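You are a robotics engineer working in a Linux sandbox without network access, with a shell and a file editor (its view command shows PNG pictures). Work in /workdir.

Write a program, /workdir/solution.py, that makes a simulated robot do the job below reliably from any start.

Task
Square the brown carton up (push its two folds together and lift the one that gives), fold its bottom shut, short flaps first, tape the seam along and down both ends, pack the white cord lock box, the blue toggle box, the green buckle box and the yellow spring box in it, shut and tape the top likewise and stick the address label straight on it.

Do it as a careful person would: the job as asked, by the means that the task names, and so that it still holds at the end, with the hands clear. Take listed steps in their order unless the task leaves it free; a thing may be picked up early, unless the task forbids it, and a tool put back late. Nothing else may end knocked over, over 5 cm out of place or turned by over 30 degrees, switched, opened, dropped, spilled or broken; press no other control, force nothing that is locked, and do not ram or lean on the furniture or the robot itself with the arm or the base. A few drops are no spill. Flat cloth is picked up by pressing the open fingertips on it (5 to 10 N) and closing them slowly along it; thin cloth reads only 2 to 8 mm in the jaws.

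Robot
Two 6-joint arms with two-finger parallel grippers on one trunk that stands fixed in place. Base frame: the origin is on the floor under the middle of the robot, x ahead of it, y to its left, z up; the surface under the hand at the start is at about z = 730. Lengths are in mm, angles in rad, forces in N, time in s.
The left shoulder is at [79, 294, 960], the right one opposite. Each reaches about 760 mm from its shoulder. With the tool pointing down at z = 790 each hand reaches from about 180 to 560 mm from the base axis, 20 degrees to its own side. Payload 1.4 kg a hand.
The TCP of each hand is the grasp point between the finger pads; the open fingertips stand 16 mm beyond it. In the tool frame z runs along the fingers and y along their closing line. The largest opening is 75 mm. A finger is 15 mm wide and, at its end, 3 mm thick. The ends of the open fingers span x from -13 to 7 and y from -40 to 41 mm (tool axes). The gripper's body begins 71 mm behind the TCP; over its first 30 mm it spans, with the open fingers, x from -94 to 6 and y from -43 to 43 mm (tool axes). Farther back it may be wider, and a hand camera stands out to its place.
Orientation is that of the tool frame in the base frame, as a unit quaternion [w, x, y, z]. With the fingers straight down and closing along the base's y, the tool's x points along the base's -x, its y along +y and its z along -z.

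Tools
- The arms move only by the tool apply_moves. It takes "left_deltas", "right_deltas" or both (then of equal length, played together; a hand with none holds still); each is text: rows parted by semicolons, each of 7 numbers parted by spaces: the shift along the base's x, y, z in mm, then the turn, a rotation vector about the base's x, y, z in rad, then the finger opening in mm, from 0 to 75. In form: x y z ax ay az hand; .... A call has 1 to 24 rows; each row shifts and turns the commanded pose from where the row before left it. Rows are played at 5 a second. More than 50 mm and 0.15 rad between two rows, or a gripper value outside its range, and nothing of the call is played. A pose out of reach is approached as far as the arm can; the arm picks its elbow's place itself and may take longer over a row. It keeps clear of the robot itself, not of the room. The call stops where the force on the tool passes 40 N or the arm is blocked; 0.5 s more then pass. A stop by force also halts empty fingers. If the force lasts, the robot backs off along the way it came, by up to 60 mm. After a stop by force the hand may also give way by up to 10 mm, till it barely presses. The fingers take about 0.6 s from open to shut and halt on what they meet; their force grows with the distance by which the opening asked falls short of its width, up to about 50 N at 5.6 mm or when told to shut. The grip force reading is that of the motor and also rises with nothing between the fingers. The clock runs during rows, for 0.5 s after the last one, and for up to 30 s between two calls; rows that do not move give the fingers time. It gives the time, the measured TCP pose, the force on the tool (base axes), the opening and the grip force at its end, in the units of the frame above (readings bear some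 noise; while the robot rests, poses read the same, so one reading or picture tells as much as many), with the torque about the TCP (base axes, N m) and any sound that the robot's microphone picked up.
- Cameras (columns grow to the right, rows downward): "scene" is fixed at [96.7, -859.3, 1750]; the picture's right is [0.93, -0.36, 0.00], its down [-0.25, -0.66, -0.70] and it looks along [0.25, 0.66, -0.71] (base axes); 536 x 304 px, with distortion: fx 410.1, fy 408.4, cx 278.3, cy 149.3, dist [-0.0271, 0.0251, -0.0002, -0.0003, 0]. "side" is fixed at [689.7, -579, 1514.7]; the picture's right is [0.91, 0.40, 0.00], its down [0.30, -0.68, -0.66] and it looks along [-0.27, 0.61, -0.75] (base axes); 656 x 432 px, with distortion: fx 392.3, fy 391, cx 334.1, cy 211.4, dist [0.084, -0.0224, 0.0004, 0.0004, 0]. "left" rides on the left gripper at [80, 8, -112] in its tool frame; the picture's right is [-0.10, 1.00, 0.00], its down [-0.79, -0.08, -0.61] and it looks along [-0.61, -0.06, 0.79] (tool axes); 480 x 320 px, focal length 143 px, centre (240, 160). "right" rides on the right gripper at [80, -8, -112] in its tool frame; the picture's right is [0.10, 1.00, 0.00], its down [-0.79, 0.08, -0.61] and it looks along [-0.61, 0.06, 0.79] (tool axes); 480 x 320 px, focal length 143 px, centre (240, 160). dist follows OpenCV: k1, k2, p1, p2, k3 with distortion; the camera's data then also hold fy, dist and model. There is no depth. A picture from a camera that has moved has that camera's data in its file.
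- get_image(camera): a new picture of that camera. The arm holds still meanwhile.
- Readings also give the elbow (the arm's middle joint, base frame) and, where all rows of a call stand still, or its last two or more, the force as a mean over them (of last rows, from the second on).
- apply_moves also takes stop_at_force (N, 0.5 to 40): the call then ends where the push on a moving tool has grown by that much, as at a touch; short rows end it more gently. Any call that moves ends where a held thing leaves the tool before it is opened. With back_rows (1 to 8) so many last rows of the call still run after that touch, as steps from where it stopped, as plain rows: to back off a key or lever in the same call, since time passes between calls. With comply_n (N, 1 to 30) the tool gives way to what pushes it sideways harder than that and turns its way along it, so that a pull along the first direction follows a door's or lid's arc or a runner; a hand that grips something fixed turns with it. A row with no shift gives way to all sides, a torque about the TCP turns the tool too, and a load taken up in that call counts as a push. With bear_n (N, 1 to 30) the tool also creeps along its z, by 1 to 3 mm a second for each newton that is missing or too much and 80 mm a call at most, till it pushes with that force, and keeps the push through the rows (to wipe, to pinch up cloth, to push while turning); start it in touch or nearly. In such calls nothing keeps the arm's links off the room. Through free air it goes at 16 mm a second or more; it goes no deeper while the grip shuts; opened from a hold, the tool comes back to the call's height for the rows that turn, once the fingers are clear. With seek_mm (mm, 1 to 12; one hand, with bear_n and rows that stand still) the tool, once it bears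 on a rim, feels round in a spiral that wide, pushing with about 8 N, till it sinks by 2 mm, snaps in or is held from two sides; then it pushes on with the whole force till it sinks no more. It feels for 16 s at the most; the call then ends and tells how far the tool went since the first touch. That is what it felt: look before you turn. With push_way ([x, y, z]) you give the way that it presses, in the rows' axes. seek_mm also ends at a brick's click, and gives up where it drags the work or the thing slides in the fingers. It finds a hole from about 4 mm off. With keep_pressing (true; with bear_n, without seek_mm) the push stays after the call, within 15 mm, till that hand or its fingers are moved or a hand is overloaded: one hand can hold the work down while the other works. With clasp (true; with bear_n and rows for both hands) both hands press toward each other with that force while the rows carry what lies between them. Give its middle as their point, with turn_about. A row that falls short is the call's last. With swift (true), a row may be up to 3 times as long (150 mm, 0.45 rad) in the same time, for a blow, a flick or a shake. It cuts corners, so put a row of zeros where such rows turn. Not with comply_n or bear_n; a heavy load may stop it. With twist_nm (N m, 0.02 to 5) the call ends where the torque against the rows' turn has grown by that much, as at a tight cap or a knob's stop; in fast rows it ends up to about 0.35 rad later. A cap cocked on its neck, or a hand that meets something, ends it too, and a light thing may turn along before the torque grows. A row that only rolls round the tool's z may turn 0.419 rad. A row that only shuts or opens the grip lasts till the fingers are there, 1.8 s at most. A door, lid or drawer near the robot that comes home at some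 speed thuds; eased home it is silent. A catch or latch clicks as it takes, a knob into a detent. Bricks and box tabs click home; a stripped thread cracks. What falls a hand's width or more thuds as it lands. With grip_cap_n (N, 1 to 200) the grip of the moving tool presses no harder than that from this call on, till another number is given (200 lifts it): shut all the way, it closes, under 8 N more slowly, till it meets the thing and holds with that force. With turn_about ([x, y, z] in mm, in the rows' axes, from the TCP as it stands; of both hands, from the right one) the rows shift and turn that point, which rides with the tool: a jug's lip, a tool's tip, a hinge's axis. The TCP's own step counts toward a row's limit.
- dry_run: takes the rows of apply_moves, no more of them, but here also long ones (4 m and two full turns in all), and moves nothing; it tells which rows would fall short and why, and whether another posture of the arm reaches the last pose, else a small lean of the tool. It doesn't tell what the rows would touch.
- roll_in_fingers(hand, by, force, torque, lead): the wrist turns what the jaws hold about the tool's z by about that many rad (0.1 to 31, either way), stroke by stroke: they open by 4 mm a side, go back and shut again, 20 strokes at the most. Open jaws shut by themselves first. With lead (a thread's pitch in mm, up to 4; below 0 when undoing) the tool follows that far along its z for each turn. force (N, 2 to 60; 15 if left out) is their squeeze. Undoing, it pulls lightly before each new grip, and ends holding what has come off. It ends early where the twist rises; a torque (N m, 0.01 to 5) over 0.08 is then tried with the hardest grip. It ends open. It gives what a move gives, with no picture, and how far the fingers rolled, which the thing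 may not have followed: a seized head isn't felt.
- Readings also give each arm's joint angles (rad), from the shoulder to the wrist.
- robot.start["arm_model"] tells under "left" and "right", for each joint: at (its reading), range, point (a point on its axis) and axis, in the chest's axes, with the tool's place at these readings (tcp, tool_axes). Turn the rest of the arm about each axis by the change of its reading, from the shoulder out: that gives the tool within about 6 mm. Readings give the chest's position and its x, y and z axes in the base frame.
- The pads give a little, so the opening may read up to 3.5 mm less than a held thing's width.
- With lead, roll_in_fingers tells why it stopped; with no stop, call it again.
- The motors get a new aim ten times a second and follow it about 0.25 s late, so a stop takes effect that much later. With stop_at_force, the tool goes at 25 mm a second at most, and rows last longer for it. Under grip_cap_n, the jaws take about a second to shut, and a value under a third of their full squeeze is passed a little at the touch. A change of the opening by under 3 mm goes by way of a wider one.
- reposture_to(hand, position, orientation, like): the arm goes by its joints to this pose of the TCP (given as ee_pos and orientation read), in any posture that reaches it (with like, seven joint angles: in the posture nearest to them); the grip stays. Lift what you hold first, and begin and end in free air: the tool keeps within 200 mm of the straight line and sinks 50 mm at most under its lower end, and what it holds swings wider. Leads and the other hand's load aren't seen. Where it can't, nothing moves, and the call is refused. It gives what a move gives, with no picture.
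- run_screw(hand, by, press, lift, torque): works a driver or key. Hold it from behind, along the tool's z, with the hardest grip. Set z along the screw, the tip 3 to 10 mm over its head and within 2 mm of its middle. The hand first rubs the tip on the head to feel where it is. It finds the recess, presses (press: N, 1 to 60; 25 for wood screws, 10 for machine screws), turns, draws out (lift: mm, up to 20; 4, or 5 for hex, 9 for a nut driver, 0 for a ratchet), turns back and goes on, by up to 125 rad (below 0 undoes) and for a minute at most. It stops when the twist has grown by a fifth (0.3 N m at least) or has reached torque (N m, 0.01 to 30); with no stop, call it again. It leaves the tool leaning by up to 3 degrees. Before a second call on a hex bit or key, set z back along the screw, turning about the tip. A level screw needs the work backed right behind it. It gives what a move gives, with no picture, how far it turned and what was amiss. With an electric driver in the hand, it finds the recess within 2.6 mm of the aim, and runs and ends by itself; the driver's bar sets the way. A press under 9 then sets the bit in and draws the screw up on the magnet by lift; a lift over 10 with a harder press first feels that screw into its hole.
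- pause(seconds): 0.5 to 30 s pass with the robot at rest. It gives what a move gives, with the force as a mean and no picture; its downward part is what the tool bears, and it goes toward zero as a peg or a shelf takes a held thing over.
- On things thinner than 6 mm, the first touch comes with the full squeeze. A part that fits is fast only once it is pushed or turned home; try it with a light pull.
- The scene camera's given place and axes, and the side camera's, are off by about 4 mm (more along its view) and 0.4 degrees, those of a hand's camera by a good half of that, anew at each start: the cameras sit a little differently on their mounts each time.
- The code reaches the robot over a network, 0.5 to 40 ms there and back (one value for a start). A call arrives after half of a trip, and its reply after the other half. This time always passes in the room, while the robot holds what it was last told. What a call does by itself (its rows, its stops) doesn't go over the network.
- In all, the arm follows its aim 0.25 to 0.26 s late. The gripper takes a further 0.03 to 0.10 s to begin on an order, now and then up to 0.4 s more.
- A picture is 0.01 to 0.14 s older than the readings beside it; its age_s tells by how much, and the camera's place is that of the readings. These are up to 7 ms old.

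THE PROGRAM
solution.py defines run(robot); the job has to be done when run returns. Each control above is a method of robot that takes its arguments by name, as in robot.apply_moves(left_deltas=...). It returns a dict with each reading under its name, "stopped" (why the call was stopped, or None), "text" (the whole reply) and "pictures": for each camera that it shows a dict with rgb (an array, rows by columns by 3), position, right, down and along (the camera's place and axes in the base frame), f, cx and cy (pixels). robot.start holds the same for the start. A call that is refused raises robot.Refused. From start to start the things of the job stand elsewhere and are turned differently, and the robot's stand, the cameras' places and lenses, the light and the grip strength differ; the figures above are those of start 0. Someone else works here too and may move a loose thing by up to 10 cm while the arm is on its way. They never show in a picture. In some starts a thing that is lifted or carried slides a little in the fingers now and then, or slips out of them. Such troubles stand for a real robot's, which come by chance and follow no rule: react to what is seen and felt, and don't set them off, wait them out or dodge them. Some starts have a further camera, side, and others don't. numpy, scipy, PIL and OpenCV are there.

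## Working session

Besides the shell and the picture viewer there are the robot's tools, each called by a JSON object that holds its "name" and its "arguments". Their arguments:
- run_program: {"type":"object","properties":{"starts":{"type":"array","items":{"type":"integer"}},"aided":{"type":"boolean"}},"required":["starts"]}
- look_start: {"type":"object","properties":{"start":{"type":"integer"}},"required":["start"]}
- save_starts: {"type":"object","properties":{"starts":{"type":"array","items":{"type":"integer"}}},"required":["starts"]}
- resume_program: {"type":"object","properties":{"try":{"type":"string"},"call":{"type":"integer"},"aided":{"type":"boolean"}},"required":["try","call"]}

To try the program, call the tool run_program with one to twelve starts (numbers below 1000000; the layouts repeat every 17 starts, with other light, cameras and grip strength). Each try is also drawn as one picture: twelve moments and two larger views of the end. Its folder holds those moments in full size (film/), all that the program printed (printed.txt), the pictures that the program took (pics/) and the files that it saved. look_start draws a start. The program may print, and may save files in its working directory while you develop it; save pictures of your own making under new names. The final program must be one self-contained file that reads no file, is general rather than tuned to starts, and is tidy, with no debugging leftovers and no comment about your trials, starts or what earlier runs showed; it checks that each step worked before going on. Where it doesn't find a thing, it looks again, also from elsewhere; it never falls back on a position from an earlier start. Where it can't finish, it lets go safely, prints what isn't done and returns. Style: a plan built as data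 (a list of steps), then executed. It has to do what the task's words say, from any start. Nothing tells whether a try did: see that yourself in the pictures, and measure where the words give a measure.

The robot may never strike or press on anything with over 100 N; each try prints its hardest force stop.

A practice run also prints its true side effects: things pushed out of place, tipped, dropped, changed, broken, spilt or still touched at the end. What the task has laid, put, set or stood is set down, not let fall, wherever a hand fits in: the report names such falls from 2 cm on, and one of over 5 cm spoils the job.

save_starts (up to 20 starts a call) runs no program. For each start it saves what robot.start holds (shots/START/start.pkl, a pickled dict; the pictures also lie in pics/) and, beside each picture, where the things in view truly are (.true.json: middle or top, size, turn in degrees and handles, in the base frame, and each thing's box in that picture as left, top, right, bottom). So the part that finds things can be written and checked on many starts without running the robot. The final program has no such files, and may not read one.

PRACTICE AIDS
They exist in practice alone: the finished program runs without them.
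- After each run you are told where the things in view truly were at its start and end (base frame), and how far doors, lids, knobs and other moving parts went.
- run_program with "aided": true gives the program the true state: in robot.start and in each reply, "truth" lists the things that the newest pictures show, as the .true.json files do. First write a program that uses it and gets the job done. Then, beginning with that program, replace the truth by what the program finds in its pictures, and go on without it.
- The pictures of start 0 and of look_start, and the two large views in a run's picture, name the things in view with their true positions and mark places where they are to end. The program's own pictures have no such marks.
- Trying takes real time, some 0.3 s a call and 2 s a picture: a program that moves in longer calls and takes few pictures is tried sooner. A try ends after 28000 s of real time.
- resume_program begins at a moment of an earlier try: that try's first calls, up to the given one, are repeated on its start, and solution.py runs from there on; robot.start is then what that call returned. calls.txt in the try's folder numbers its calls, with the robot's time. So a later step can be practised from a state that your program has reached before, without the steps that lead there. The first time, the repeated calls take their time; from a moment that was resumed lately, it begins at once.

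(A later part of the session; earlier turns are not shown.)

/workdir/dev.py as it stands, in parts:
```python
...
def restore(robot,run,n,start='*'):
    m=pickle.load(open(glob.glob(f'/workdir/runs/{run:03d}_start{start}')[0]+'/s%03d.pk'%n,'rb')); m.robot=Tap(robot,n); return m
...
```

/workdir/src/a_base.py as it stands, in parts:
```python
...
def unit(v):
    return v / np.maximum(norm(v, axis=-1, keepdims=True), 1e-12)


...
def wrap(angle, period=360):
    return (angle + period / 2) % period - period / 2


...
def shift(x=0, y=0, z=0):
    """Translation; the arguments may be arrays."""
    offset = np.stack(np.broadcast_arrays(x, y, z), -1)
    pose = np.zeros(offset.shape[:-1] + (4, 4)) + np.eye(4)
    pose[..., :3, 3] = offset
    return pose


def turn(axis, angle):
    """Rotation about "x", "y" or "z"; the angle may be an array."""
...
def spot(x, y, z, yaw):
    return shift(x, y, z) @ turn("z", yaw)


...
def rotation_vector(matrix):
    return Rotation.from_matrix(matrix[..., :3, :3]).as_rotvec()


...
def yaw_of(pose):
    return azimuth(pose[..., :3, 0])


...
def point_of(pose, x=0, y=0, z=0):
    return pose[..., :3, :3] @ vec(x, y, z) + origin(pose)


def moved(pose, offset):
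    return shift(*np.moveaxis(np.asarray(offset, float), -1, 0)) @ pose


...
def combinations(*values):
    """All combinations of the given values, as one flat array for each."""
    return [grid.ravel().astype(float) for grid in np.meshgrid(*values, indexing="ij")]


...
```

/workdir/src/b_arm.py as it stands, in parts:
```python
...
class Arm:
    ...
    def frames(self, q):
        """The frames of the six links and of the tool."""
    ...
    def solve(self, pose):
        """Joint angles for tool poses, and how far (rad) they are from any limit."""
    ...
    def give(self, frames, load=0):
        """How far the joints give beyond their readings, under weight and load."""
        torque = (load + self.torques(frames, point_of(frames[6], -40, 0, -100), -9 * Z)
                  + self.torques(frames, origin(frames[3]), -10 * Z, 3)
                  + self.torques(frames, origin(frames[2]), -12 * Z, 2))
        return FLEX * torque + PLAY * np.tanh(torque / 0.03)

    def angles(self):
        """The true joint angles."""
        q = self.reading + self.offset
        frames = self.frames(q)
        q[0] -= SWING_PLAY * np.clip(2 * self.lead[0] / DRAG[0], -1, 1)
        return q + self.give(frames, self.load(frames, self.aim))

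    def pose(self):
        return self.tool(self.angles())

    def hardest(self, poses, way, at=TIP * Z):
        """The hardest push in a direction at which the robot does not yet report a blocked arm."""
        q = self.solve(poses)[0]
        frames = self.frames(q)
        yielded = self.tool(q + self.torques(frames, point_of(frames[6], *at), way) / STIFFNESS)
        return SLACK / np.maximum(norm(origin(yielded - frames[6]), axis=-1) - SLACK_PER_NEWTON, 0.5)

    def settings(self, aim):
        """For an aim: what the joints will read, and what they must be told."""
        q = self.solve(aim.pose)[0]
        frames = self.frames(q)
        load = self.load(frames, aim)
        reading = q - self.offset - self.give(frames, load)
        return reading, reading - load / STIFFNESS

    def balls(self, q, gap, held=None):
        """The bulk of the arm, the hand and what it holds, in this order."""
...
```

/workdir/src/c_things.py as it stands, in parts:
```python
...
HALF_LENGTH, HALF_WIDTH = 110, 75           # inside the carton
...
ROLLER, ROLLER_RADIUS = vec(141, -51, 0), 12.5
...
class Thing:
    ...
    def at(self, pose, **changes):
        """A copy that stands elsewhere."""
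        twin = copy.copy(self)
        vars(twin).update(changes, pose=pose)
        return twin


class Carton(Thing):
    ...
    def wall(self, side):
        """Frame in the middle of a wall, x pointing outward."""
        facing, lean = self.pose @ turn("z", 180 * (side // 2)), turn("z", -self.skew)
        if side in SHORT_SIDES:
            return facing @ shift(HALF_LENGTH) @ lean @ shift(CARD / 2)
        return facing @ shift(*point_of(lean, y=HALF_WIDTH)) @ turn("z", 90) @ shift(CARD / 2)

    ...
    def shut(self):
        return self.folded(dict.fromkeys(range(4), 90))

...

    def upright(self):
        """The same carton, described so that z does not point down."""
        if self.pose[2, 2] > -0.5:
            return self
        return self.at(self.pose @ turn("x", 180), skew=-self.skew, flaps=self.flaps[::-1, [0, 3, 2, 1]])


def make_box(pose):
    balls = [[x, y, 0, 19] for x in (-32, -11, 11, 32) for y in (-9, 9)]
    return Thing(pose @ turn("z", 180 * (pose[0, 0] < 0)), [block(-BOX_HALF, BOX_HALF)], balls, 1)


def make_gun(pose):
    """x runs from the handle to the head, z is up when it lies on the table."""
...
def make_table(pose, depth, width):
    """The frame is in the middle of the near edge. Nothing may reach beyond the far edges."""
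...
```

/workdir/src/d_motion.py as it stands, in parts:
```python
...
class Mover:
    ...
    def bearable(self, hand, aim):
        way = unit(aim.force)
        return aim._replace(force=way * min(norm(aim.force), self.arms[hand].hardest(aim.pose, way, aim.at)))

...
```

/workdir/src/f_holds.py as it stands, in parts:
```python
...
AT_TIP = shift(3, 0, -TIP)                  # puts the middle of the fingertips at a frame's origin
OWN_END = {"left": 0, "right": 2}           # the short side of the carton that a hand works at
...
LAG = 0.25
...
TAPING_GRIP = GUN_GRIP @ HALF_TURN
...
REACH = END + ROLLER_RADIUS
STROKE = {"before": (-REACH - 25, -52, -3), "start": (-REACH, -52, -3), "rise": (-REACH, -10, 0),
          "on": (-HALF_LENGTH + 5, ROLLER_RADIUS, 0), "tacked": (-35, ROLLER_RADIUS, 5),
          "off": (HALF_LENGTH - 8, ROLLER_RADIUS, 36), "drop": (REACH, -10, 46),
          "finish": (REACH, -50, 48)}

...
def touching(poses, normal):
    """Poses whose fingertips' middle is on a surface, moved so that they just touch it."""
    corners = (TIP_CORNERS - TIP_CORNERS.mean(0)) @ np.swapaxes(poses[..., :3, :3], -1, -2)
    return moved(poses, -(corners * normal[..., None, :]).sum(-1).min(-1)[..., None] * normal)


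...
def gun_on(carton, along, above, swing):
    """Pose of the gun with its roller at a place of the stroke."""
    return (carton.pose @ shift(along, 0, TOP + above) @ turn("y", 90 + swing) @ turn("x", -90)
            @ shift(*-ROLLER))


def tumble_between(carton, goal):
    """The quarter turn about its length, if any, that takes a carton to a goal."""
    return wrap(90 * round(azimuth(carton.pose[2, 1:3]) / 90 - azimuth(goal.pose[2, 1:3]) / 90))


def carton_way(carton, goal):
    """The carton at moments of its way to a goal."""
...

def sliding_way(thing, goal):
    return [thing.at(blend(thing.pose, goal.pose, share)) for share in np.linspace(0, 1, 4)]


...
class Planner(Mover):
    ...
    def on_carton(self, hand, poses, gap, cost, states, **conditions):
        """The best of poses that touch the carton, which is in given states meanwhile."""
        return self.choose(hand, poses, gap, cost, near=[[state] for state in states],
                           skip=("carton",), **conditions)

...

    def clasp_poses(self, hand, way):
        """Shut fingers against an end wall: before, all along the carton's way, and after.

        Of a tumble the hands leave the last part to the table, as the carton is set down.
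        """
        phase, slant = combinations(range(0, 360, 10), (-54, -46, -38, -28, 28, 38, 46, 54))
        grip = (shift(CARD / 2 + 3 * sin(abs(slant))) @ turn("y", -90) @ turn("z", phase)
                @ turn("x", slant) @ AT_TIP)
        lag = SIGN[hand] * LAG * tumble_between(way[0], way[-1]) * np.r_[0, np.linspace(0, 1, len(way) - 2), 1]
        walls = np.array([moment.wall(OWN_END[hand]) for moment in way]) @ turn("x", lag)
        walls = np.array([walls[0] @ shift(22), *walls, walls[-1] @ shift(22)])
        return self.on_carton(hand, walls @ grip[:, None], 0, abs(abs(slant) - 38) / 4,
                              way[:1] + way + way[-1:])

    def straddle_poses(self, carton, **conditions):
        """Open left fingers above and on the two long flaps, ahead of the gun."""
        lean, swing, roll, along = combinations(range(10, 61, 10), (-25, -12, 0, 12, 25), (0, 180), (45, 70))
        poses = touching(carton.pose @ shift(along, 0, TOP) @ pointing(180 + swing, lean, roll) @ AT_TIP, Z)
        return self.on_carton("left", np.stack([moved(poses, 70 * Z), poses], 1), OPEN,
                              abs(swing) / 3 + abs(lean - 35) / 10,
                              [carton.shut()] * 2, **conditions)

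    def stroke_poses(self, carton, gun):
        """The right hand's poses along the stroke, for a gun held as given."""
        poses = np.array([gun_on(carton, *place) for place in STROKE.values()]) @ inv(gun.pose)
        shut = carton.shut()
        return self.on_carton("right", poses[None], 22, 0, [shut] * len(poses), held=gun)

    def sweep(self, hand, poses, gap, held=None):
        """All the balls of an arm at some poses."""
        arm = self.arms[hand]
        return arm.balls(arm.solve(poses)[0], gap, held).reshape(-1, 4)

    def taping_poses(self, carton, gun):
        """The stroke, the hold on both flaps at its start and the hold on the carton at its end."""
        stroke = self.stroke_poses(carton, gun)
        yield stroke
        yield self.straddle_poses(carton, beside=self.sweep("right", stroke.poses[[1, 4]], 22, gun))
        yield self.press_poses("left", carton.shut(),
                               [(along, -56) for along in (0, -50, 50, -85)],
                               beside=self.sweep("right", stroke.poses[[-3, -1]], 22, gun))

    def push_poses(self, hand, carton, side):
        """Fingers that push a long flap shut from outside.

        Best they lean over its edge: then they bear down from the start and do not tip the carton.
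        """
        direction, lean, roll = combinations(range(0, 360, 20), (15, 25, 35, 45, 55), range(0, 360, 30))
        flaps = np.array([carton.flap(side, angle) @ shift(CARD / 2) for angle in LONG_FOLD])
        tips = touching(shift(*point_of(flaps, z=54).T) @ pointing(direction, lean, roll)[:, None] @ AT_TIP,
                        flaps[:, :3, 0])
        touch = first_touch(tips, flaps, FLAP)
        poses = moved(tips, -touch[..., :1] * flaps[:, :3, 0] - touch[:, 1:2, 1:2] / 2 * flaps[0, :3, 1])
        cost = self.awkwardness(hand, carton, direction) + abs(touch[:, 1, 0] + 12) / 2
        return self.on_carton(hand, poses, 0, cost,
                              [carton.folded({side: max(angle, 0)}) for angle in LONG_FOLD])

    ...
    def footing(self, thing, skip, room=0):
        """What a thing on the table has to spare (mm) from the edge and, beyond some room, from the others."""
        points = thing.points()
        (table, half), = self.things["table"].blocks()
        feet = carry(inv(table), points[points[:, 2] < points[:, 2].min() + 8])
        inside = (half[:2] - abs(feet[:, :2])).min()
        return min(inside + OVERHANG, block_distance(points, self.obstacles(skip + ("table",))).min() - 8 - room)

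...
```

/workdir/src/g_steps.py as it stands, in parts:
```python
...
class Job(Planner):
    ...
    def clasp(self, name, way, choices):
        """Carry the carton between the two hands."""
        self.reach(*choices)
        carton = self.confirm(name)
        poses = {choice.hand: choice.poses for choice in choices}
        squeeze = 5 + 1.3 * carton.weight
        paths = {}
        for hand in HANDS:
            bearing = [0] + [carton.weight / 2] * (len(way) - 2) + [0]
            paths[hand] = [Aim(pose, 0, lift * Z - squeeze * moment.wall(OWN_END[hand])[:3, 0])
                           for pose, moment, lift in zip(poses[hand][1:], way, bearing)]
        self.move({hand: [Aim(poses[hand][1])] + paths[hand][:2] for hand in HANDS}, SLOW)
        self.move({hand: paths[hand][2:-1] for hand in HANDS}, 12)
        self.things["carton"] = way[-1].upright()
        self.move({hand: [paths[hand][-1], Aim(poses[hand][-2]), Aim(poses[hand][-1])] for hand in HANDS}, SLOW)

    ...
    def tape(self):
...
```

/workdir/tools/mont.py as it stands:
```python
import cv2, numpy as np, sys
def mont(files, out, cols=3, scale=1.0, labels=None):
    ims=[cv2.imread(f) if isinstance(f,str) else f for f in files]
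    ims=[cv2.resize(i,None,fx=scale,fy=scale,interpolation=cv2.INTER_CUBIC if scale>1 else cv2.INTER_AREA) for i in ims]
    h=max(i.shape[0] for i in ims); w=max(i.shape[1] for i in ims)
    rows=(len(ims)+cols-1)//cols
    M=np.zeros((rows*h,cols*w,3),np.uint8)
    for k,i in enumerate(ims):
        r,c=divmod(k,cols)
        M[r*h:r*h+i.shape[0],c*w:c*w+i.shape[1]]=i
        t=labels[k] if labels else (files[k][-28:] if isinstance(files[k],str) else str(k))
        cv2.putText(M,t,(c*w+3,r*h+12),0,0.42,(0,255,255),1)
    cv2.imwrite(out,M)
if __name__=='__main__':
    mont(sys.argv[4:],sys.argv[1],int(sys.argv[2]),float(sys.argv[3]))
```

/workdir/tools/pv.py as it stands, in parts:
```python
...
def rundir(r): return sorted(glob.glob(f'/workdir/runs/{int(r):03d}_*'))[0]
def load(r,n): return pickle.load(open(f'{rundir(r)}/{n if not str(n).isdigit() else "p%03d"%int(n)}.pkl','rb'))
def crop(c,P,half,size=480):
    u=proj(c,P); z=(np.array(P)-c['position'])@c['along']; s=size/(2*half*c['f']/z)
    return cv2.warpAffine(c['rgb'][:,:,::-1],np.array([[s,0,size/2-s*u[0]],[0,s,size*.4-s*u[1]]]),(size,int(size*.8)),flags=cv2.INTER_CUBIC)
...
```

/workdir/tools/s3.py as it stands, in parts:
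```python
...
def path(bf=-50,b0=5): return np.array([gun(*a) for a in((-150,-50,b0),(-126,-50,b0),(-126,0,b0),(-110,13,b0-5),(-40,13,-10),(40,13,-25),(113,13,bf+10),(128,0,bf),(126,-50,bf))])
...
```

View /workdir/runs/073_start4/film.png

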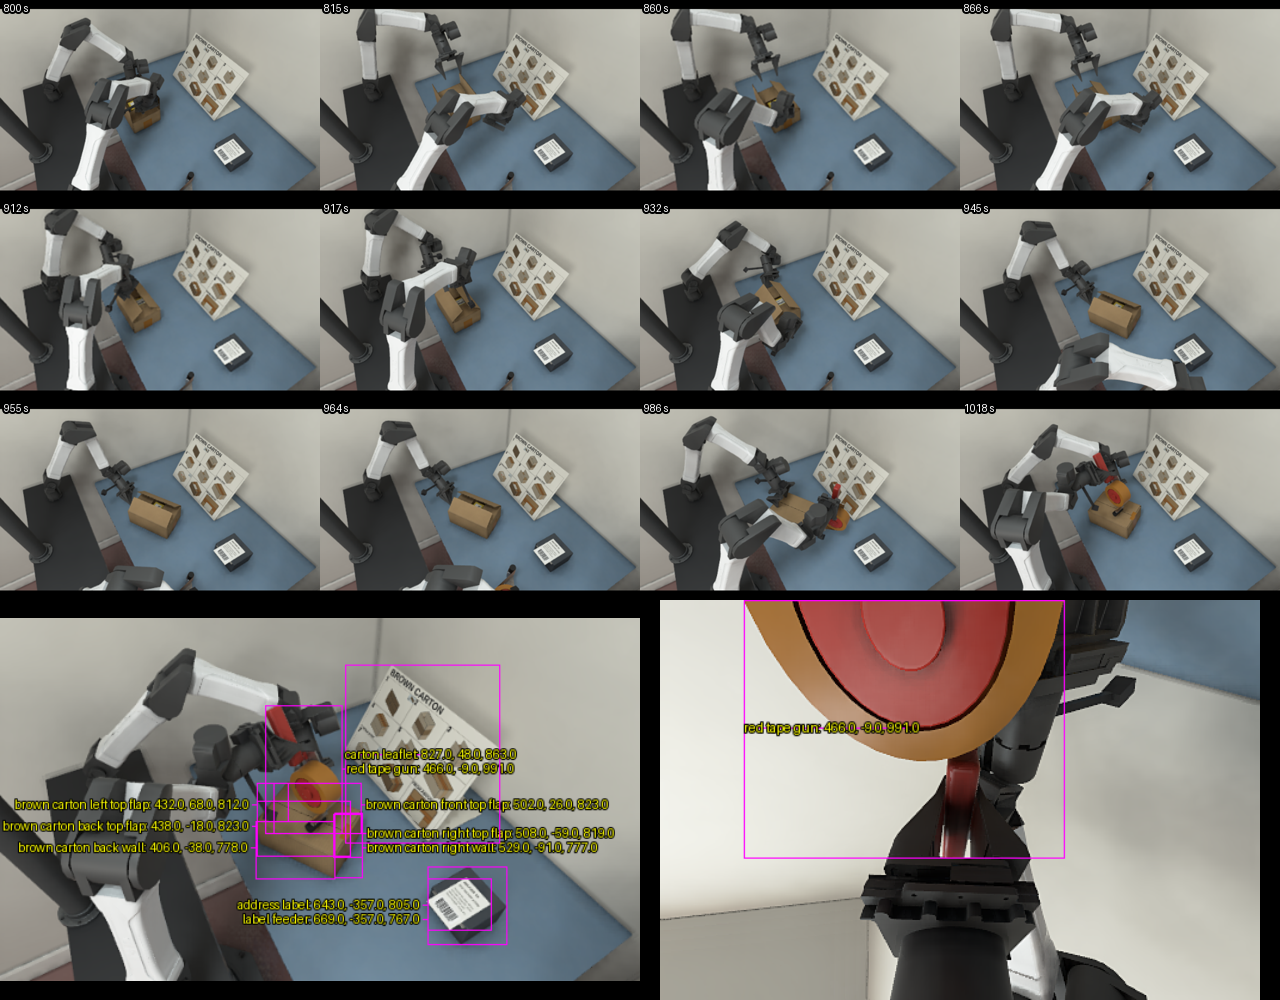

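```bash
cd /workdir && ls runs/073_start4 runs/073_start4/film; tail -22 runs/073_start4/calls.txt | cut -c1-200; grep -n -A14 "step 10" runs/068_start4/printed.txt | cut -c1-200
```

```text
runs/073_start4:
b472.pkl
b488.pkl
b498.pkl
b513.pkl
b524.pkl
b530.pkl
b539.pkl
b545.pkl
b556.pkl
b565.pkl
b568.pkl
b576.pkl
calls.txt
film
film.png
p473.pkl
p489.pkl
p499.pkl
p514.pkl
p525.pkl
p531.pkl
p540.pkl
p546.pkl
p557.pkl
p566.pkl
p577.pkl
pics
printed.txt
s465.pk
s473.pk
s489.pk
s491.pk
s499.pk
s514.pk
s516.pk
s525.pk
s531.pk
s534.pk
s540.pk
s546.pk
s553.pk
s557.pk
s566.pk
s577.pk
solution.py

runs/073_start4/film:
00_800s.png
01_815s.png
02_860s.png
03_866s.png
04_912s.png
05_917s.png
06_932s.png
07_945s.png
08_955s.png
09_964s.png
10_986s.png
11_1018s.png
561 981.3 s apply_moves
562 985.6 s apply_moves
563 985.6 s get_image
564 985.6 s get_image
565 985.6 s get_image
566 985.6 s get_image
567 985.6 s get_image
568 985.6 s get_image
569 986.8 s apply_moves
570 987.7 s apply_moves
571 988.6 s apply_moves
572 989.5 s apply_moves
573 994.9 s apply_moves
574 999.4 s apply_moves
575 999.4 s get_image
576 999.4 s get_image
577 999.4 s get_image
578 1003.7 s apply_moves
579 1007.2 s apply_moves
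580 1011.0 s apply_moves
581 1016.4 s apply_moves
582 1017.7 s apply_moves
20:== step 10 call 221 188s
21-#225  c [441. -25. 851.] yaw 141 skew 3 [100.  53.  nan  53.]
22-#234  c [444. -27. 851.] yaw 140 skew 3 [100.  91.  99.  90.]
23-in hand (np.float64(4.620938478870996), np.float64(2.1104800473693364))
24-#245 tacked L[-3.  3. -7.][ 0.  1. 25.] R[-2.  3. -1.][ 1. -0.  2.] c [444. -27. 851.] yaw 140 skew 3 [100.  91.  99.  91.]
25-    roller [-32.  -1.  12.] swing 4 axis [ 1. 57. -0.]
26-#253 stroke L[-1. -4. -3.][ 0. -2. 20.] R[2. 3. 4.][-4.  3. -3.] c [444. -27. 851.] yaw 140 skew 3 [100.  90.  99.  91.]
27-    roller [127.  -5.  -4.] swing 45 axis [ 1. 57. -3.]
28-#255 stroke L[-1. -4. -3.][ 0. -1. 20.] R[ 1. -1. -3.][-3.  4. -3.] c [444. -27. 851.] yaw 140 skew 3 [100.  90.  99.  91.]
29-    roller [127.   0. -52.] swing 47 axis [ 2. 57. -2.]
30-  !! 256 heard: snap
31-#257 stroke L[-1. -4. -3.][ 0.  0. 22.] R[-2.  4. -2.][-3.  4. -5.] c [444. -27. 851.] yaw 140 skew 3 [100.  90.  99.  91.]
32-    roller [129.  -2. -50.] swing 33 axis [ 2. 57. -2.]
33-#259 stroke L[-1. -4. -3.][ 0.  0. 22.] R[ 4. -0.  2.][-0. -0. -5.] c [444. -27. 851.] yaw 140 skew 3 [100.  90.  99.  91.]
34-    roller [146.  -3. -32.] swing 37 axis [ 2. 57. -2.]
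```

```bash
cd /workdir && cat > tools/bv.py <<'E'
"""bv.py run half x,y,z names... -> crops of all pictures in bundles / side pictures"""
import sys,glob,pickle; sys.path[:0]=['/workdir','/workdir/tools']
from dev import *
from pv import crop,rundir
from mont import mont
r,half,P=sys.argv[1],float(sys.argv[2]),[float(v) for v in sys.argv[3].split(',')]
ims=[];L=[]
for n in sys.argv[4:]:
    d=pickle.load(open(f'{rundir(r)}/{n}.pkl','rb'))
    for k,c in (d.get('pics') or d['pictures']).items(): ims.append(crop(c,P,half,440)); L.append(n+k)
mont(ims,'/workdir/v/m.png',3,1.0,L)
E
python tools/bv.py 73 170 490,-30,820 p566 b568 p577 b576
```

```text
(no output)
```

View /workdir/v/m.png

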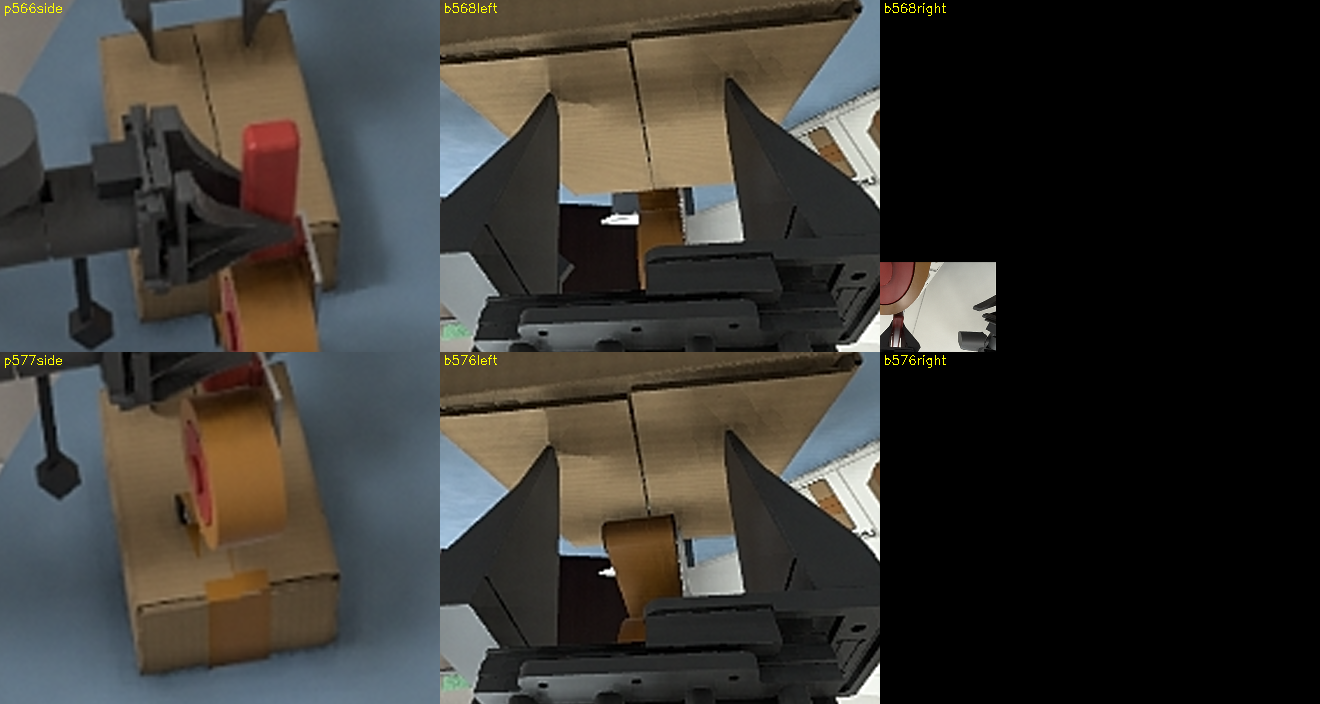

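```bash
cd /workdir && cat > /tmp/t.py <<'E'
import sys; sys.path[:0]=['/workdir','/workdir/tools']
from fake import *
np.set_printoptions(precision=2)
for run,n in((73,577),(68,245)):
    m=restore(R,run,n); c=m.things['carton']; a=m.arms['right']
    print(run,'force',a.aim.force,'reading',a.reading,'\n set',*a.settings(a.aim), m.reply['right_wrist_force'],m.reply['right_moment'],m.reply['right_finger_gap'])
    print(' held',(TAPING_GRIP@a.held.pose)[:3,3],np.degrees(rotation_vector(TAPING_GRIP@a.held.pose)))
    print(' told-read torque',(a.settings(a.aim)[1]+a.lead-a.reading)*STIFFNESS,' load',a.load(a.frames(a.angles()),a.aim))
    for k,p in STROKE.items():
        P=gun_on(c,*p)@inv(a.held.pose); q,sp=a.solve(P); at=point_of(a.held.pose,*ROLLER)
        print('  ',k,q,'%.2f'%sp,'hardest down %.1f along %.1f'%(a.hardest(P,-Z,at),a.hardest(P,c.pose[:3,0],at)))
E
python /tmp/t.py
```

```text
73 force [-0.29  0.47 -3.29] reading [ 0.47  0.18  2.21 -0.77  1.4   0.01] 
 set [ 0.47  0.18  2.21 -0.77  1.4   0.  ] [ 0.47  0.18  2.2  -0.8   1.39 -0.  ] [1.6, -0.5, -1.5] [0.14, -0.03, 0.03] 22.0
 held [-1.08  1.16 -3.54] [4.53 0.25 1.89]
 told-read torque [ 0.94 -1.58  0.15 -0.24  0.06 -0.18]  load [-0.28  0.61  0.54  0.29  0.09  0.03]
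   before [ 0.08  0.52  2.13 -1.05  1.02  0.08] 0.48 hardest down 4.9 along 6.2
   start [ 0.14  0.49  2.18 -1.07  1.08  0.08] 0.46 hardest down 4.6 along 6.6
   rise [ 0.17  0.35  2.15 -0.89  1.11  0.03] 0.63 hardest down 4.2 along 6.9
   on [ 0.23  0.28  2.14 -0.81  1.17  0.03] 0.71 hardest down 3.9 along 7.4
   tacked [ 0.47  0.21  2.21 -0.81  1.41 -0.05] 0.72 hardest down 3.4 along 9.1
   off [ 1.14  0.47  1.91 -0.71  2.1  -0.54] 0.81 hardest down 5.6 along 5.9
   drop [ 1.26  0.67  1.77 -0.76  2.22 -0.69] 0.69 hardest down 8.2 along 5.8
   finish [ 1.27  0.79  1.77 -0.87  2.23 -0.72] 0.65 hardest down 9.4 along 5.6
68 force [-0.77  0.64 -6.  ] reading [ 0.34  0.04  2.08 -0.52  1.04 -0.  ] 
 set [ 0.34  0.04  2.08 -0.51  1.05 -0.01] [ 0.34  0.05  2.08 -0.47  1.04 -0.01] [1.4, -0.1, 2.2] [-0.06, 0.18, 0.0] 22.2
 held [-2.47  0.09 -3.9 ] [-2.   -0.24  0.61]
 told-read torque [ 0.77 -0.54  1.27  0.37  0.02 -0.16]  load [-0.47 -0.62 -0.74 -0.34  0.17 -0.03]
   before [ 0.05  0.5   1.81 -0.7   0.77  0.06] 0.67 hardest down 6.4 along 5.3
   start [ 0.08  0.44  1.9  -0.73  0.81  0.06] 0.71 hardest down 6.3 along 5.4
   rise [ 0.11  0.34  1.85 -0.59  0.83  0.01] 0.73 hardest down 5.5 along 5.7
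   on [ 0.14  0.26  1.85 -0.52  0.87  0.01] 0.76 hardest down 5.3 along 6.1
   tacked [ 0.34  0.06  2.08 -0.55  1.06 -0.07] 0.91 hardest down 4.2 along 7.3
   off [ 1.15 -0.05  2.3  -0.68  1.86 -0.6 ] 0.69 hardest down 4.5 along 13.8
   drop [ 1.32  0.12  2.33 -0.88  2.03 -0.78] 0.64 hardest down 7.1 along 12.4
   finish [ 1.34  0.26  2.39 -1.09  2.05 -0.81] 0.44 hardest down 8.6 along 12.0
```

```bash
cd /workdir && cat > /tmp/t.py <<'E'
import sys; sys.path[:0]=['/workdir','/workdir/tools']
from fake import *
np.set_printoptions(precision=2)
names=[f'L{k}.{i}' for k,b in LINK_BALLS.items() for i in range(len(b))]+[f'P{i}' for i in range(len(PALM_BALLS))]+['F']*40
for run,n in((73,577),(68,245)):
    m=restore(R,run,n); c=m.things['carton']; a=m.arms['right']; l=m.arms['left']
    st,sd,pin=m.taping_poses(c,make_gun(inv(TAPING_GRIP))); print(run,st.merit,sd.merit,pin.merit,(inv(c.pose)@pin.poses[1])[:3])
    LA=l.bearable if 0 else m.bearable('left',Aim(pin.poses[1],0,-20*Z))
    def roll(place, push=(0, 0), off=(0, 0, 0)):
            return Aim(gun_on(c, *np.add(STROKE[place], off)) @ inv(a.held.pose), 0,push[0] * c.pose[:3, 0] + push[1] * Z, point_of(a.held.pose, *ROLLER))
    N={h:Arm(h) for h in HANDS}
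    for RA in [roll("tacked", (1, -6)),roll("off", (1, -5)), roll("off", (1, 0), (0, 1, 0)), roll("off", (1, 0), (16, 3, 0)),roll("drop", (0, 0), (3, 16, 0)), roll("drop", (0, 0), (2, 0, 0)), roll("drop", (-4, 0)),roll("finish", (-4, -1)),roll("finish", (-4, 0), (0, 0, -14))]:
        out=[]
        for ql,qr,A in ((l.solve(LA.pose)[0],a.solve(RA.pose)[0],m.arms),(l.settings(LA)[0],a.settings(RA)[1],N),(l.settings(LA)[1],a.settings(RA)[1],N)):
            A1=A['left'].balls(ql,0);B=A['right'].balls(qr,22); D=norm(A1[:,None,:3]-B[:,:3],axis=-1)-A1[:,None,3]-B[:,3]; i,j=np.unravel_index(D.argmin(),D.shape); out+=['%.0f %s-%s'%(D.min(),names[i],names[j])]
        print(out)
E
python /tmp/t.py
```

```text
73 23.45147705078125 30.0 10.672381363442526 [[  0.66  -0.5   -0.56  10.89]
 [ -0.38  -0.87   0.32 -62.29]
 [ -0.64   0.    -0.77  62.73]]
['78 P8-F', '61 P0-F', '107 L3.0-F']
['12 L1.4-F', '12 L1.4-F', '-17 L1.4-F']
['12 L1.4-F', '-13 L2.0-F', '-29 L2.0-F']
['3 L1.4-F', '-26 L1.4-F', '-38 L1.4-F']
['-10 L1.3-P8', '-22 L1.4-F', '-47 L1.4-F']
['3 L1.3-P8', '-12 L1.3-P1', '-41 L1.4-F']
['4 L1.3-P8', '14 L1.3-P8', '-17 L1.4-F']
['21 L1.3-L3.4', '18 L1.3-L3.4', '10 L1.3-L3.4']
['41 L1.3-P1', '39 L2.2-F', '17 L2.2-F']
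68 30.0 30.0 30.0 [[ -0.31   0.87  -0.39  55.38]
 [  0.53   0.5    0.68 -65.32]
 [  0.79   0.    -0.62  65.77]]
['128 P13-F', '124 P13-F', '154 P13-F']
['111 L2.2-F', '103 P13-F', '104 L2.2-F']
['111 L2.2-F', '97 L2.2-F', '94 L2.0-F']
['107 L2.2-F', '93 L2.2-F', '84 L2.0-F']
['87 L1.3-F', '91 L1.3-F', '79 L1.4-F']
['90 L1.2-F', '91 L1.3-F', '86 L1.4-F']
['91 L1.3-F', '95 L1.3-F', '93 L1.3-F']
['89 L1.2-F', '99 L1.2-F', '95 L1.2-F']
['114 L1.3-F', '90 P13-F', '112 L2.2-F']
```

```bash
cd /workdir && python - <<'E'
s=open('src/d_motion.py').read()
s=s.replace('''        way = unit(aim.force)
        return aim._replace(force=way * min(norm(aim.force), self.arms[hand].hardest(aim.pose, way, aim.at)))''','''        """The aim, with no harder a push than the empty hand can give."""
        arm, way = self.arms[hand], unit(aim.force)
        most = np.inf if arm.held else arm.hardest(aim.pose, way, aim.at)
        return aim._replace(force=way * min(norm(aim.force), most))''')
open('src/d_motion.py','w').write(s)
s=open('src/f_holds.py').read()
s=s.replace('''beside=self.sweep("right", stroke.poses[[-3, -1]], 22, gun))''','''beside=self.sweep("right", stroke.poses[-3:], 22, gun) + vec(0, 0, 0, 35))''')
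open('src/f_holds.py','w').write(s)
E
cat > /tmp/t.py <<'E'
import sys; sys.path[:0]=['/workdir','/workdir/tools']
from fake import *
m=restore(R,73,525); c=m.things['carton']; g=make_gun(inv(TAPING_GRIP))
for yaw in (124,132,140,148,156):
  print(yaw)
  for x in (440,470,500,530):
    o=[]
    for y in (-130,-85,-40,5,50,95):
        p=c.at(spot(x,y,777.4,yaw)); w=carton_way(c,p)
        o.append('%4d|%4d%4d%4d|%4d'%(min(m.footing(p,('carton',)),99),*[k.merit for k in m.taping_poses(p,g)],min(m.clasp_poses(h,w).merit for h in HANDS)))
    print(x,'  '.join(o))
E
python /tmp/t.py
```

```text
124
440   59|  13  30 -13|   4    64|  23  30 -13|  10    64|  23  30 -14|  15    64|  23  30 -16|  30    64|  23  30 -29|  30    64|  23  30 -49|  30
470   67|   5  30 -13|  -4    94|  21  30 -17|  -2    94|  23  30 -23|  17    94|  23  30 -26|  24    94|  23  30 -27|  24    94|  23  30 -45|  24
500   75|   5  30 -15| -12    93|  21  30 -26|   8    93|  23  30 -34|  14    93|  23  30 -30|  18    93|  23  30 -36|  18    93|  23  30 -43|  15
530   65|   5  30 -38|-102    63|  21  30 -33|  -8    63|  23  30 -44|   0    63|  23  30 -34|   0    63|  23  30 -43|   0    63|  17  30 -53|   0
132
440   59|   2  30   4| -12    59|   8  30   5|   0    59|   8  30 -13|  22    59|   8  30 -13|  24    59|   8  30 -16|  24    59|   8  30 -35|  24
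470   72|   4  30   8|-102    89|  16  30   0|   0    89|  23  30 -13|   4    89|  23  30 -13|   7    89|  23  30 -13|   8    89|  23  30 -24|   6
500   76|   7  30 -13|-113    87|  19  30 -13|-102    87|  23  30 -13|   0    87|  23  30 -17|   0    87|  23  30 -22|   0    87|  23  30 -25|   0
530   56|   7  30 -13|-129    57|  23  30 -13|-114    57|  23  30 -16|-102    57|  23  30 -26|-102    57|  23  30 -25|-102    57|  23  30 -36|-102
140
440   56|-111  30   6|-132    56|   1  30   8|-102    56|   1  30   8|   0    56|   1  30  -7|   0    56|   1  30 -13|   0    56|   1  30 -32|   0
470   83|-108  30   6|-132    86|   3  30   6|-117    86|  15  30   8|-103    86|  15  30  -7|-102    86|  15  30 -13|-102    86|  15  30 -13|-102
500   66|-105  30   7|-147    84|   6  30   0|-134    84|  18  30   8|-121    84|  23  30 -13|-111    84|  23  30 -13|-106    84|  23  30 -13|-106
530   49|-101  30   2|-164    54|   9  30   6|-151    54|  21  30   0|-139    54|  23  30 -13|-130    54|  23  30 -13|-125    54|  23  30 -19|-124
148
440   55|-126  30  20|-145    55|-112  30  23|-135    55|   0  30  23|-122    55|   0  30  14|-112    55|   0  30  -7|-104    55|   0  30 -15|-102
470   79|-123  30   6|-155    85|-110  30  13|-149    85|   2  30  19|-140    85|   6  30  16|-130    85|   6  30  -3|-123    85|   6  30 -13|-120
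500   62|-118  30   6|-173    84|-106  30   6|-166    84|   5  30   6|-158    84|  17  30   8|-146    84|  23  30   0|-140    84|  23  30 -13|-139
530   44|-113  30   0|-191    54|-102  30   6|-184    54|   8  30   6|-176    54|  16  30   6|-165    54|  12  30  -3|-148    54|   6  30 -13|-141
156
440   57|-146  30  23|-160    57|-127  30  23|-156    57|-113  30  23|-152    57|-100  30  30|-148    57|   0  30  14|-142    57|   0  30  -4|-138
470   77|-139  30  23|-177    87|-123  30  23|-173    87|-110  30  23|-170    87|   1  30  23|-166    87|   2  30  14|-161    87|   2  30   0|-147
500   59|-131  30   9|-195    86|-118  30  16|-191    86|-107  30  22|-188    86|   4  30  23|-185    86|   9  30  14|-180    86|   2  30   5|-168
530   47|-123  30   6|-213    56|-113  30   6|-209    56|-102  30   6|-206    56|-103  30   8|-204    56|-108  30  15|-199    56|-114  30   8|-173
```

```bash
cd /workdir
python - <<'E'
s=open('src/f_holds.py').read()
s=s.replace('''          "off": (HALF_LENGTH - 8, ROLLER_RADIUS, 36), "drop": (REACH, -10, 46),
          "finish": (REACH, -50, 48)}''','''          "off": (HALF_LENGTH - 12, ROLLER_RADIUS, -10), "cut": (HALF_LENGTH - 12, ROLLER_RADIUS, -56)}''')
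a=s.index("    def taping_poses(self"); b=s.index("    def push_poses(")
s=s[:a]+'''    def taping_poses(self, carton, gun=make_gun(inv(TAPING_GRIP))):
        """The stroke, and the hold on both flaps while it starts."""
        stroke = self.stroke_poses(carton, gun)
        yield stroke
        yield self.straddle_poses(carton, beside=self.sweep("right", stroke.poses[[1, 4]], 22, gun) + vec(0, 0, 0, 20))

'''+s[b:]
s=s.replace('''        walls = np.array([moment.wall(OWN_END[hand]) for moment in way]) @ turn("x", lag)''','''        walls = clasped_walls(hand, way) @ turn("x", lag)''')
s=s.replace('''def sliding_way(''','''def clasped_walls(hand, way):
    """The wall that faces a hand, at each moment of the carton's way."""
    side = max(range(4), key=lambda side: -SIGN[hand] * way[len(way) // 2].wall(side)[1, 0])
    return np.array([moment.wall(side) for moment in way])


def sliding_way(''')
open('src/f_holds.py','w').write(s)
s=open('src/c_things.py').read()
a=s.index("    def upright(self):"); b=s.index("def make_box")
s=s[:a]+'''    def upright(self):
        """The same carton, described so that z does not point down nor x to the right."""
        if self.pose[2, 2] < -0.5:
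            return self.at(self.pose @ turn("x", 180), skew=-self.skew, flaps=self.flaps[::-1, [0, 3, 2, 1]]).upright()
        if self.pose[2, 2] > 0.5 and self.pose[1, 0] < 0:
            return self.at(self.pose @ turn("z", 180), flaps=np.roll(self.flaps, 2, 1))
        return self


'''+s[b:]
open('src/c_things.py','w').write(s)
E
cat > /tmp/t.py <<'E'
import sys; sys.path[:0]=['/workdir','/workdir/tools']
from fake import *
m=restore(R,73,525); c=m.things['carton'].shut()
for k in ('stand','gun','label','feeder'): del m.things[k]
m.things['table'],m.things['room']=make_table(spot(190,-58,730,0),900,1056)
for z in (777.4,851):
  if z>800: c.flaps[1]=0
  print('z',z,' cols: tape@90,105,120,135 | ends 110>45, long 45>-45, ends 135>90')
  for x in (350,380,410,440,470,500,530):
    o=[]
    for y in (-150,-60,30,120):
        p=lambda yaw:c.at(spot(x,y,z,yaw))
        C=lambda a,b:max(-99,min(m.clasp_poses(h,carton_way(p(a),p(b))).merit for h in HANDS))
        o.append('%4d%4d%4d%4d|%3d%4d%4d'%(*[max(-99,min(k.merit for k in m.taping_poses(p(a)))) for a in (90,105,120,135)],C(110,45),C(45,-45),C(135,90)))
    print(x,'  '.join(o))
E
python /tmp/t.py
```

```text
z 777.4  cols: tape@90,105,120,135 | ends 110>45, long 45>-45, ends 135>90
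350  -99 -99 -99 -99|-30 -47   0   -99 -99 -99 -99|-17 -47   4   -99 -99 -99 -99|-35 -36   4     9   3   3  10|-29 -36   0
380  -99 -99 -99 -99|-30 -42   8   -99 -99 -99 -99|-30 -22  12   -99 -99 -99   3|-18 -22  10     8   8   9  18|-30 -35   8
410  -99 -99 -99   8|-28 -20   9   -99 -99 -99   6|-15  -9  18   -99 -99   0  12|-15  -9  17    13  13  16  23|-16 -15  18
440  -99 -99   0  18|  1   5 -99   -99 -99   0  16|  1   7   9     1   1   8  21|  1   7  16    23  20  23  23|  1   5  11
470  -99 -99  10  23|  4 -17 -99   -99 -99   9  23| 13  12   0     7   9  17  23| 11  16   0    23  23  23  23|-99   7   0
500  -99   4  19  23|  0 -99 -99   -99   6  19  23|  0   0 -99    15  17  23  23|  0   0 -24    23  23  23  23|-99   0 -24
530    2  13  23  23|-24 -99 -99     8  16  23  23|-24 -24 -99    22  23  23  23|-99 -24 -99    23  23  23  23|-99 -99 -45
z 851  cols: tape@90,105,120,135 | ends 110>45, long 45>-45, ends 135>90
350  -99 -99  14  30|-15 -99   4   -99   1  16  30|  6   6  11    23  24  30  30|  6   6  17    23  30  30  30|  6   3  12
380  -99   7  28  30| -1 -15   5     7  13  29  30|-15   2  30    30  30  30  30|  6   2  30    29  30  30  30|-15 -15  30
410    5  20  30  30|  6 -25 -99    18  26  30  30|  4 -11  30    30  30  30  30|  2  -6  30    29  30  30  30| -5 -15  30
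440   18  30  30  30| 11   2 -99    30  30  30  30| 11   8  18    30  30  30  30| 11   8  30    28  30  30  30|  9   1  30
470   30  30  30  30| 14   2 -99    30  30  30  30| 14  23  12    30  30  30  30| 14  30  26    27  30  30  30|  3  10  27
500   30  30  30  30| 18 -99 -99    27  30  30  30| 30  21   2    27  30  30  30| 18  22  15    18  30  30  30|-99  12  23
530   30  30  30  30| 15 -99 -99    30  29  30  30| 12   7 -99    30  30  30  30|  5  19  11     9  28  30  27|-99 -99   6
```

```bash
cd /workdir && python - <<'E'
s=open('src/f_holds.py').read()
a=s.index("    def clasp_poses(self"); b=s.index("    def straddle_poses(")
s=s[:a]+'''    def clasp_poses(self, hand, way):
        """Shut fingers against a wall: before, all along the carton's way, and after.

        The carton can swivel on the fingertips, so they need to follow only a share of its
        turn. Of a tumble they leave the last part to the table, as the carton is set down.
        """
        tumble, walls = tumble_between(way[0], way[-1]), clasped_walls(hand, way) @ shift(CARD / 2)
        phase, slant, side, behind = combinations(range(0, 360, 10 if tumble else 20), (20, 29, 38, 50), (-1, 1),
                                                  (0,) if tumble else (0, 0.35, 0.7))
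        shares = np.r_[0, np.linspace(0, 1, len(way) - 2), 1]
        swivel = -behind[:, None] * wrap(yaw_of(walls) - yaw_of(walls[len(way) // 2]))
        grips = turn("y", -90) @ turn("z", phase) @ turn("x", side * slant) @ AT_TIP
        poses = touching(walls @ turn("x", SIGN[hand] * LAG * tumble * shares) @ turn("z", swivel) @ grips[:, None],
                         walls[:, :3, 0])
        before, after = (moved(poses[:, [k]], 22 * walls[k, :3, 0]) for k in (0, -1))
        return self.on_carton(hand, np.concatenate([before, poses, after], 1), 0,
                              abs(slant - 38) / 4 + 6 * behind, way[:1] + way + way[-1:])

'''+s[b:]
open('src/f_holds.py','w').write(s)
s=open('src/g_steps.py').read()
s=s.replace('''            paths[hand] = [Aim(pose, 0, lift * Z - squeeze * moment.wall(OWN_END[hand])[:3, 0])
                           for pose, moment, lift in zip(poses[hand][1:], way, bearing)]''','''            paths[hand] = [Aim(pose, 0, lift * Z - squeeze * wall[:3, 0])
                           for pose, wall, lift in zip(poses[hand][1:], clasped_walls(hand, way), bearing)]''')
open('src/g_steps.py','w').write(s)
E
cat >> /tmp/t.py <<'E'
g=make_gun(inv(TAPING_GRIP)); c.flaps[1]=90
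for x,y,yaw in ((440,-60,105),(440,-60,120),(410,30,105),(440,30,90)):
    p=c.at(spot(x,y,777.4,yaw)); print(x,y,yaw,{k:(int(m.on_carton('right',(gun_on(p,*v)@inv(g.pose))[None,None],22,0,[p],held=g).merit)) for k,v in STROKE.items()})
E
python /tmp/t.py
```

```text
z 777.4  cols: tape@90,105,120,135 | ends 110>45, long 45>-45, ends 135>90
350  -99 -99 -99 -99|-22 -16  -1   -99 -99 -99 -99|-22 -16  -1   -99 -99 -99 -99|-22 -21  -1     9   3   3  10|-10 -21  -5
380  -99 -99 -99 -99|  4  -7  12   -99 -99 -99 -99|-22  -7  12   -99 -99 -99   3|  2 -17  12     8   8   9  18|  2  -8  12
410  -99 -99 -99   8| 15   7  21   -99 -99 -99   6|  7   7  21   -99 -99   0  12|  7   7  21    13  13  16  23|  7   7  20
440  -99 -99   0  18| 14  19  20   -99 -99   0  16|  3  19  21     1   1   8  21| 16  29  21    23  20  23  23| 19  16  20
470  -99 -99  10  23| 19  21   3   -99 -99   9  23| 21  27  21     7   9  17  23| 21  27  21    23  23  23  23| 21  21  18
500  -99   4  19  23| 20  10 -26   -99   6  19  23| 21  21   3    15  17  23  23| 21  21   8    23  23  23  23| 21  13   1
530    2  13  23  23|  3   4 -99     8  16  23  23| 17   7 -26    22  23  23  23| 19   7 -26    23  23  23  23| 10   7 -26
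z 851  cols: tape@90,105,120,135 | ends 110>45, long 45>-45, ends 135>90
350  -99 -99  14  30| 14  20  23   -99   1  16  30| 23  20  22    23  24  30  30| 23  20  27    23  30  30  30| 23  20  23
380  -99   7  28  30| 21  18  29     7  13  29  30| 18  20  30    30  30  30  30| 18  20  30    29  30  30  30|  8  16  29
410    5  20  30  30| 21   9  30    18  26  30  30| 21  17  30    30  30  30  30| 28  13  29    29  30  30  30| 27   7  30
440   18  30  30  30| 26  22  17    30  30  30  30| 29  22  30    30  30  30  30| 29  20  30    28  30  30  30| 27  19  30
470   30  30  30  30| 20  30  18    30  30  30  30| 19  30  27    30  30  30  30| 28  27  30    27  30  30  30| 25  26  30
500   30  30  30  30| 30  19  12    27  30  30  30| 28  30  27    27  30  30  30| 23  30  27    18  30  30  30| 23  26  27
530   30  30  30  30| 17  22 -99    30  29  30  30| 29  24  19    30  30  30  30| 28  24  24     9  28  30  27|  9  18  15
440 -60 105 {'before': 23, 'start': 23, 'rise': 30, 'on': 30, 'tacked': 30, 'off': 30, 'cut': -112}
440 -60 120 {'before': 23, 'start': 23, 'rise': 30, 'on': 30, 'tacked': 30, 'off': 30, 'cut': 0}
410 30 105 {'before': 23, 'start': 23, 'rise': 30, 'on': 30, 'tacked': 30, 'off': 30, 'cut': -106}
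440 30 90 {'before': 23, 'start': 23, 'rise': 30, 'on': 30, 'tacked': 30, 'off': 30, 'cut': 1}
```

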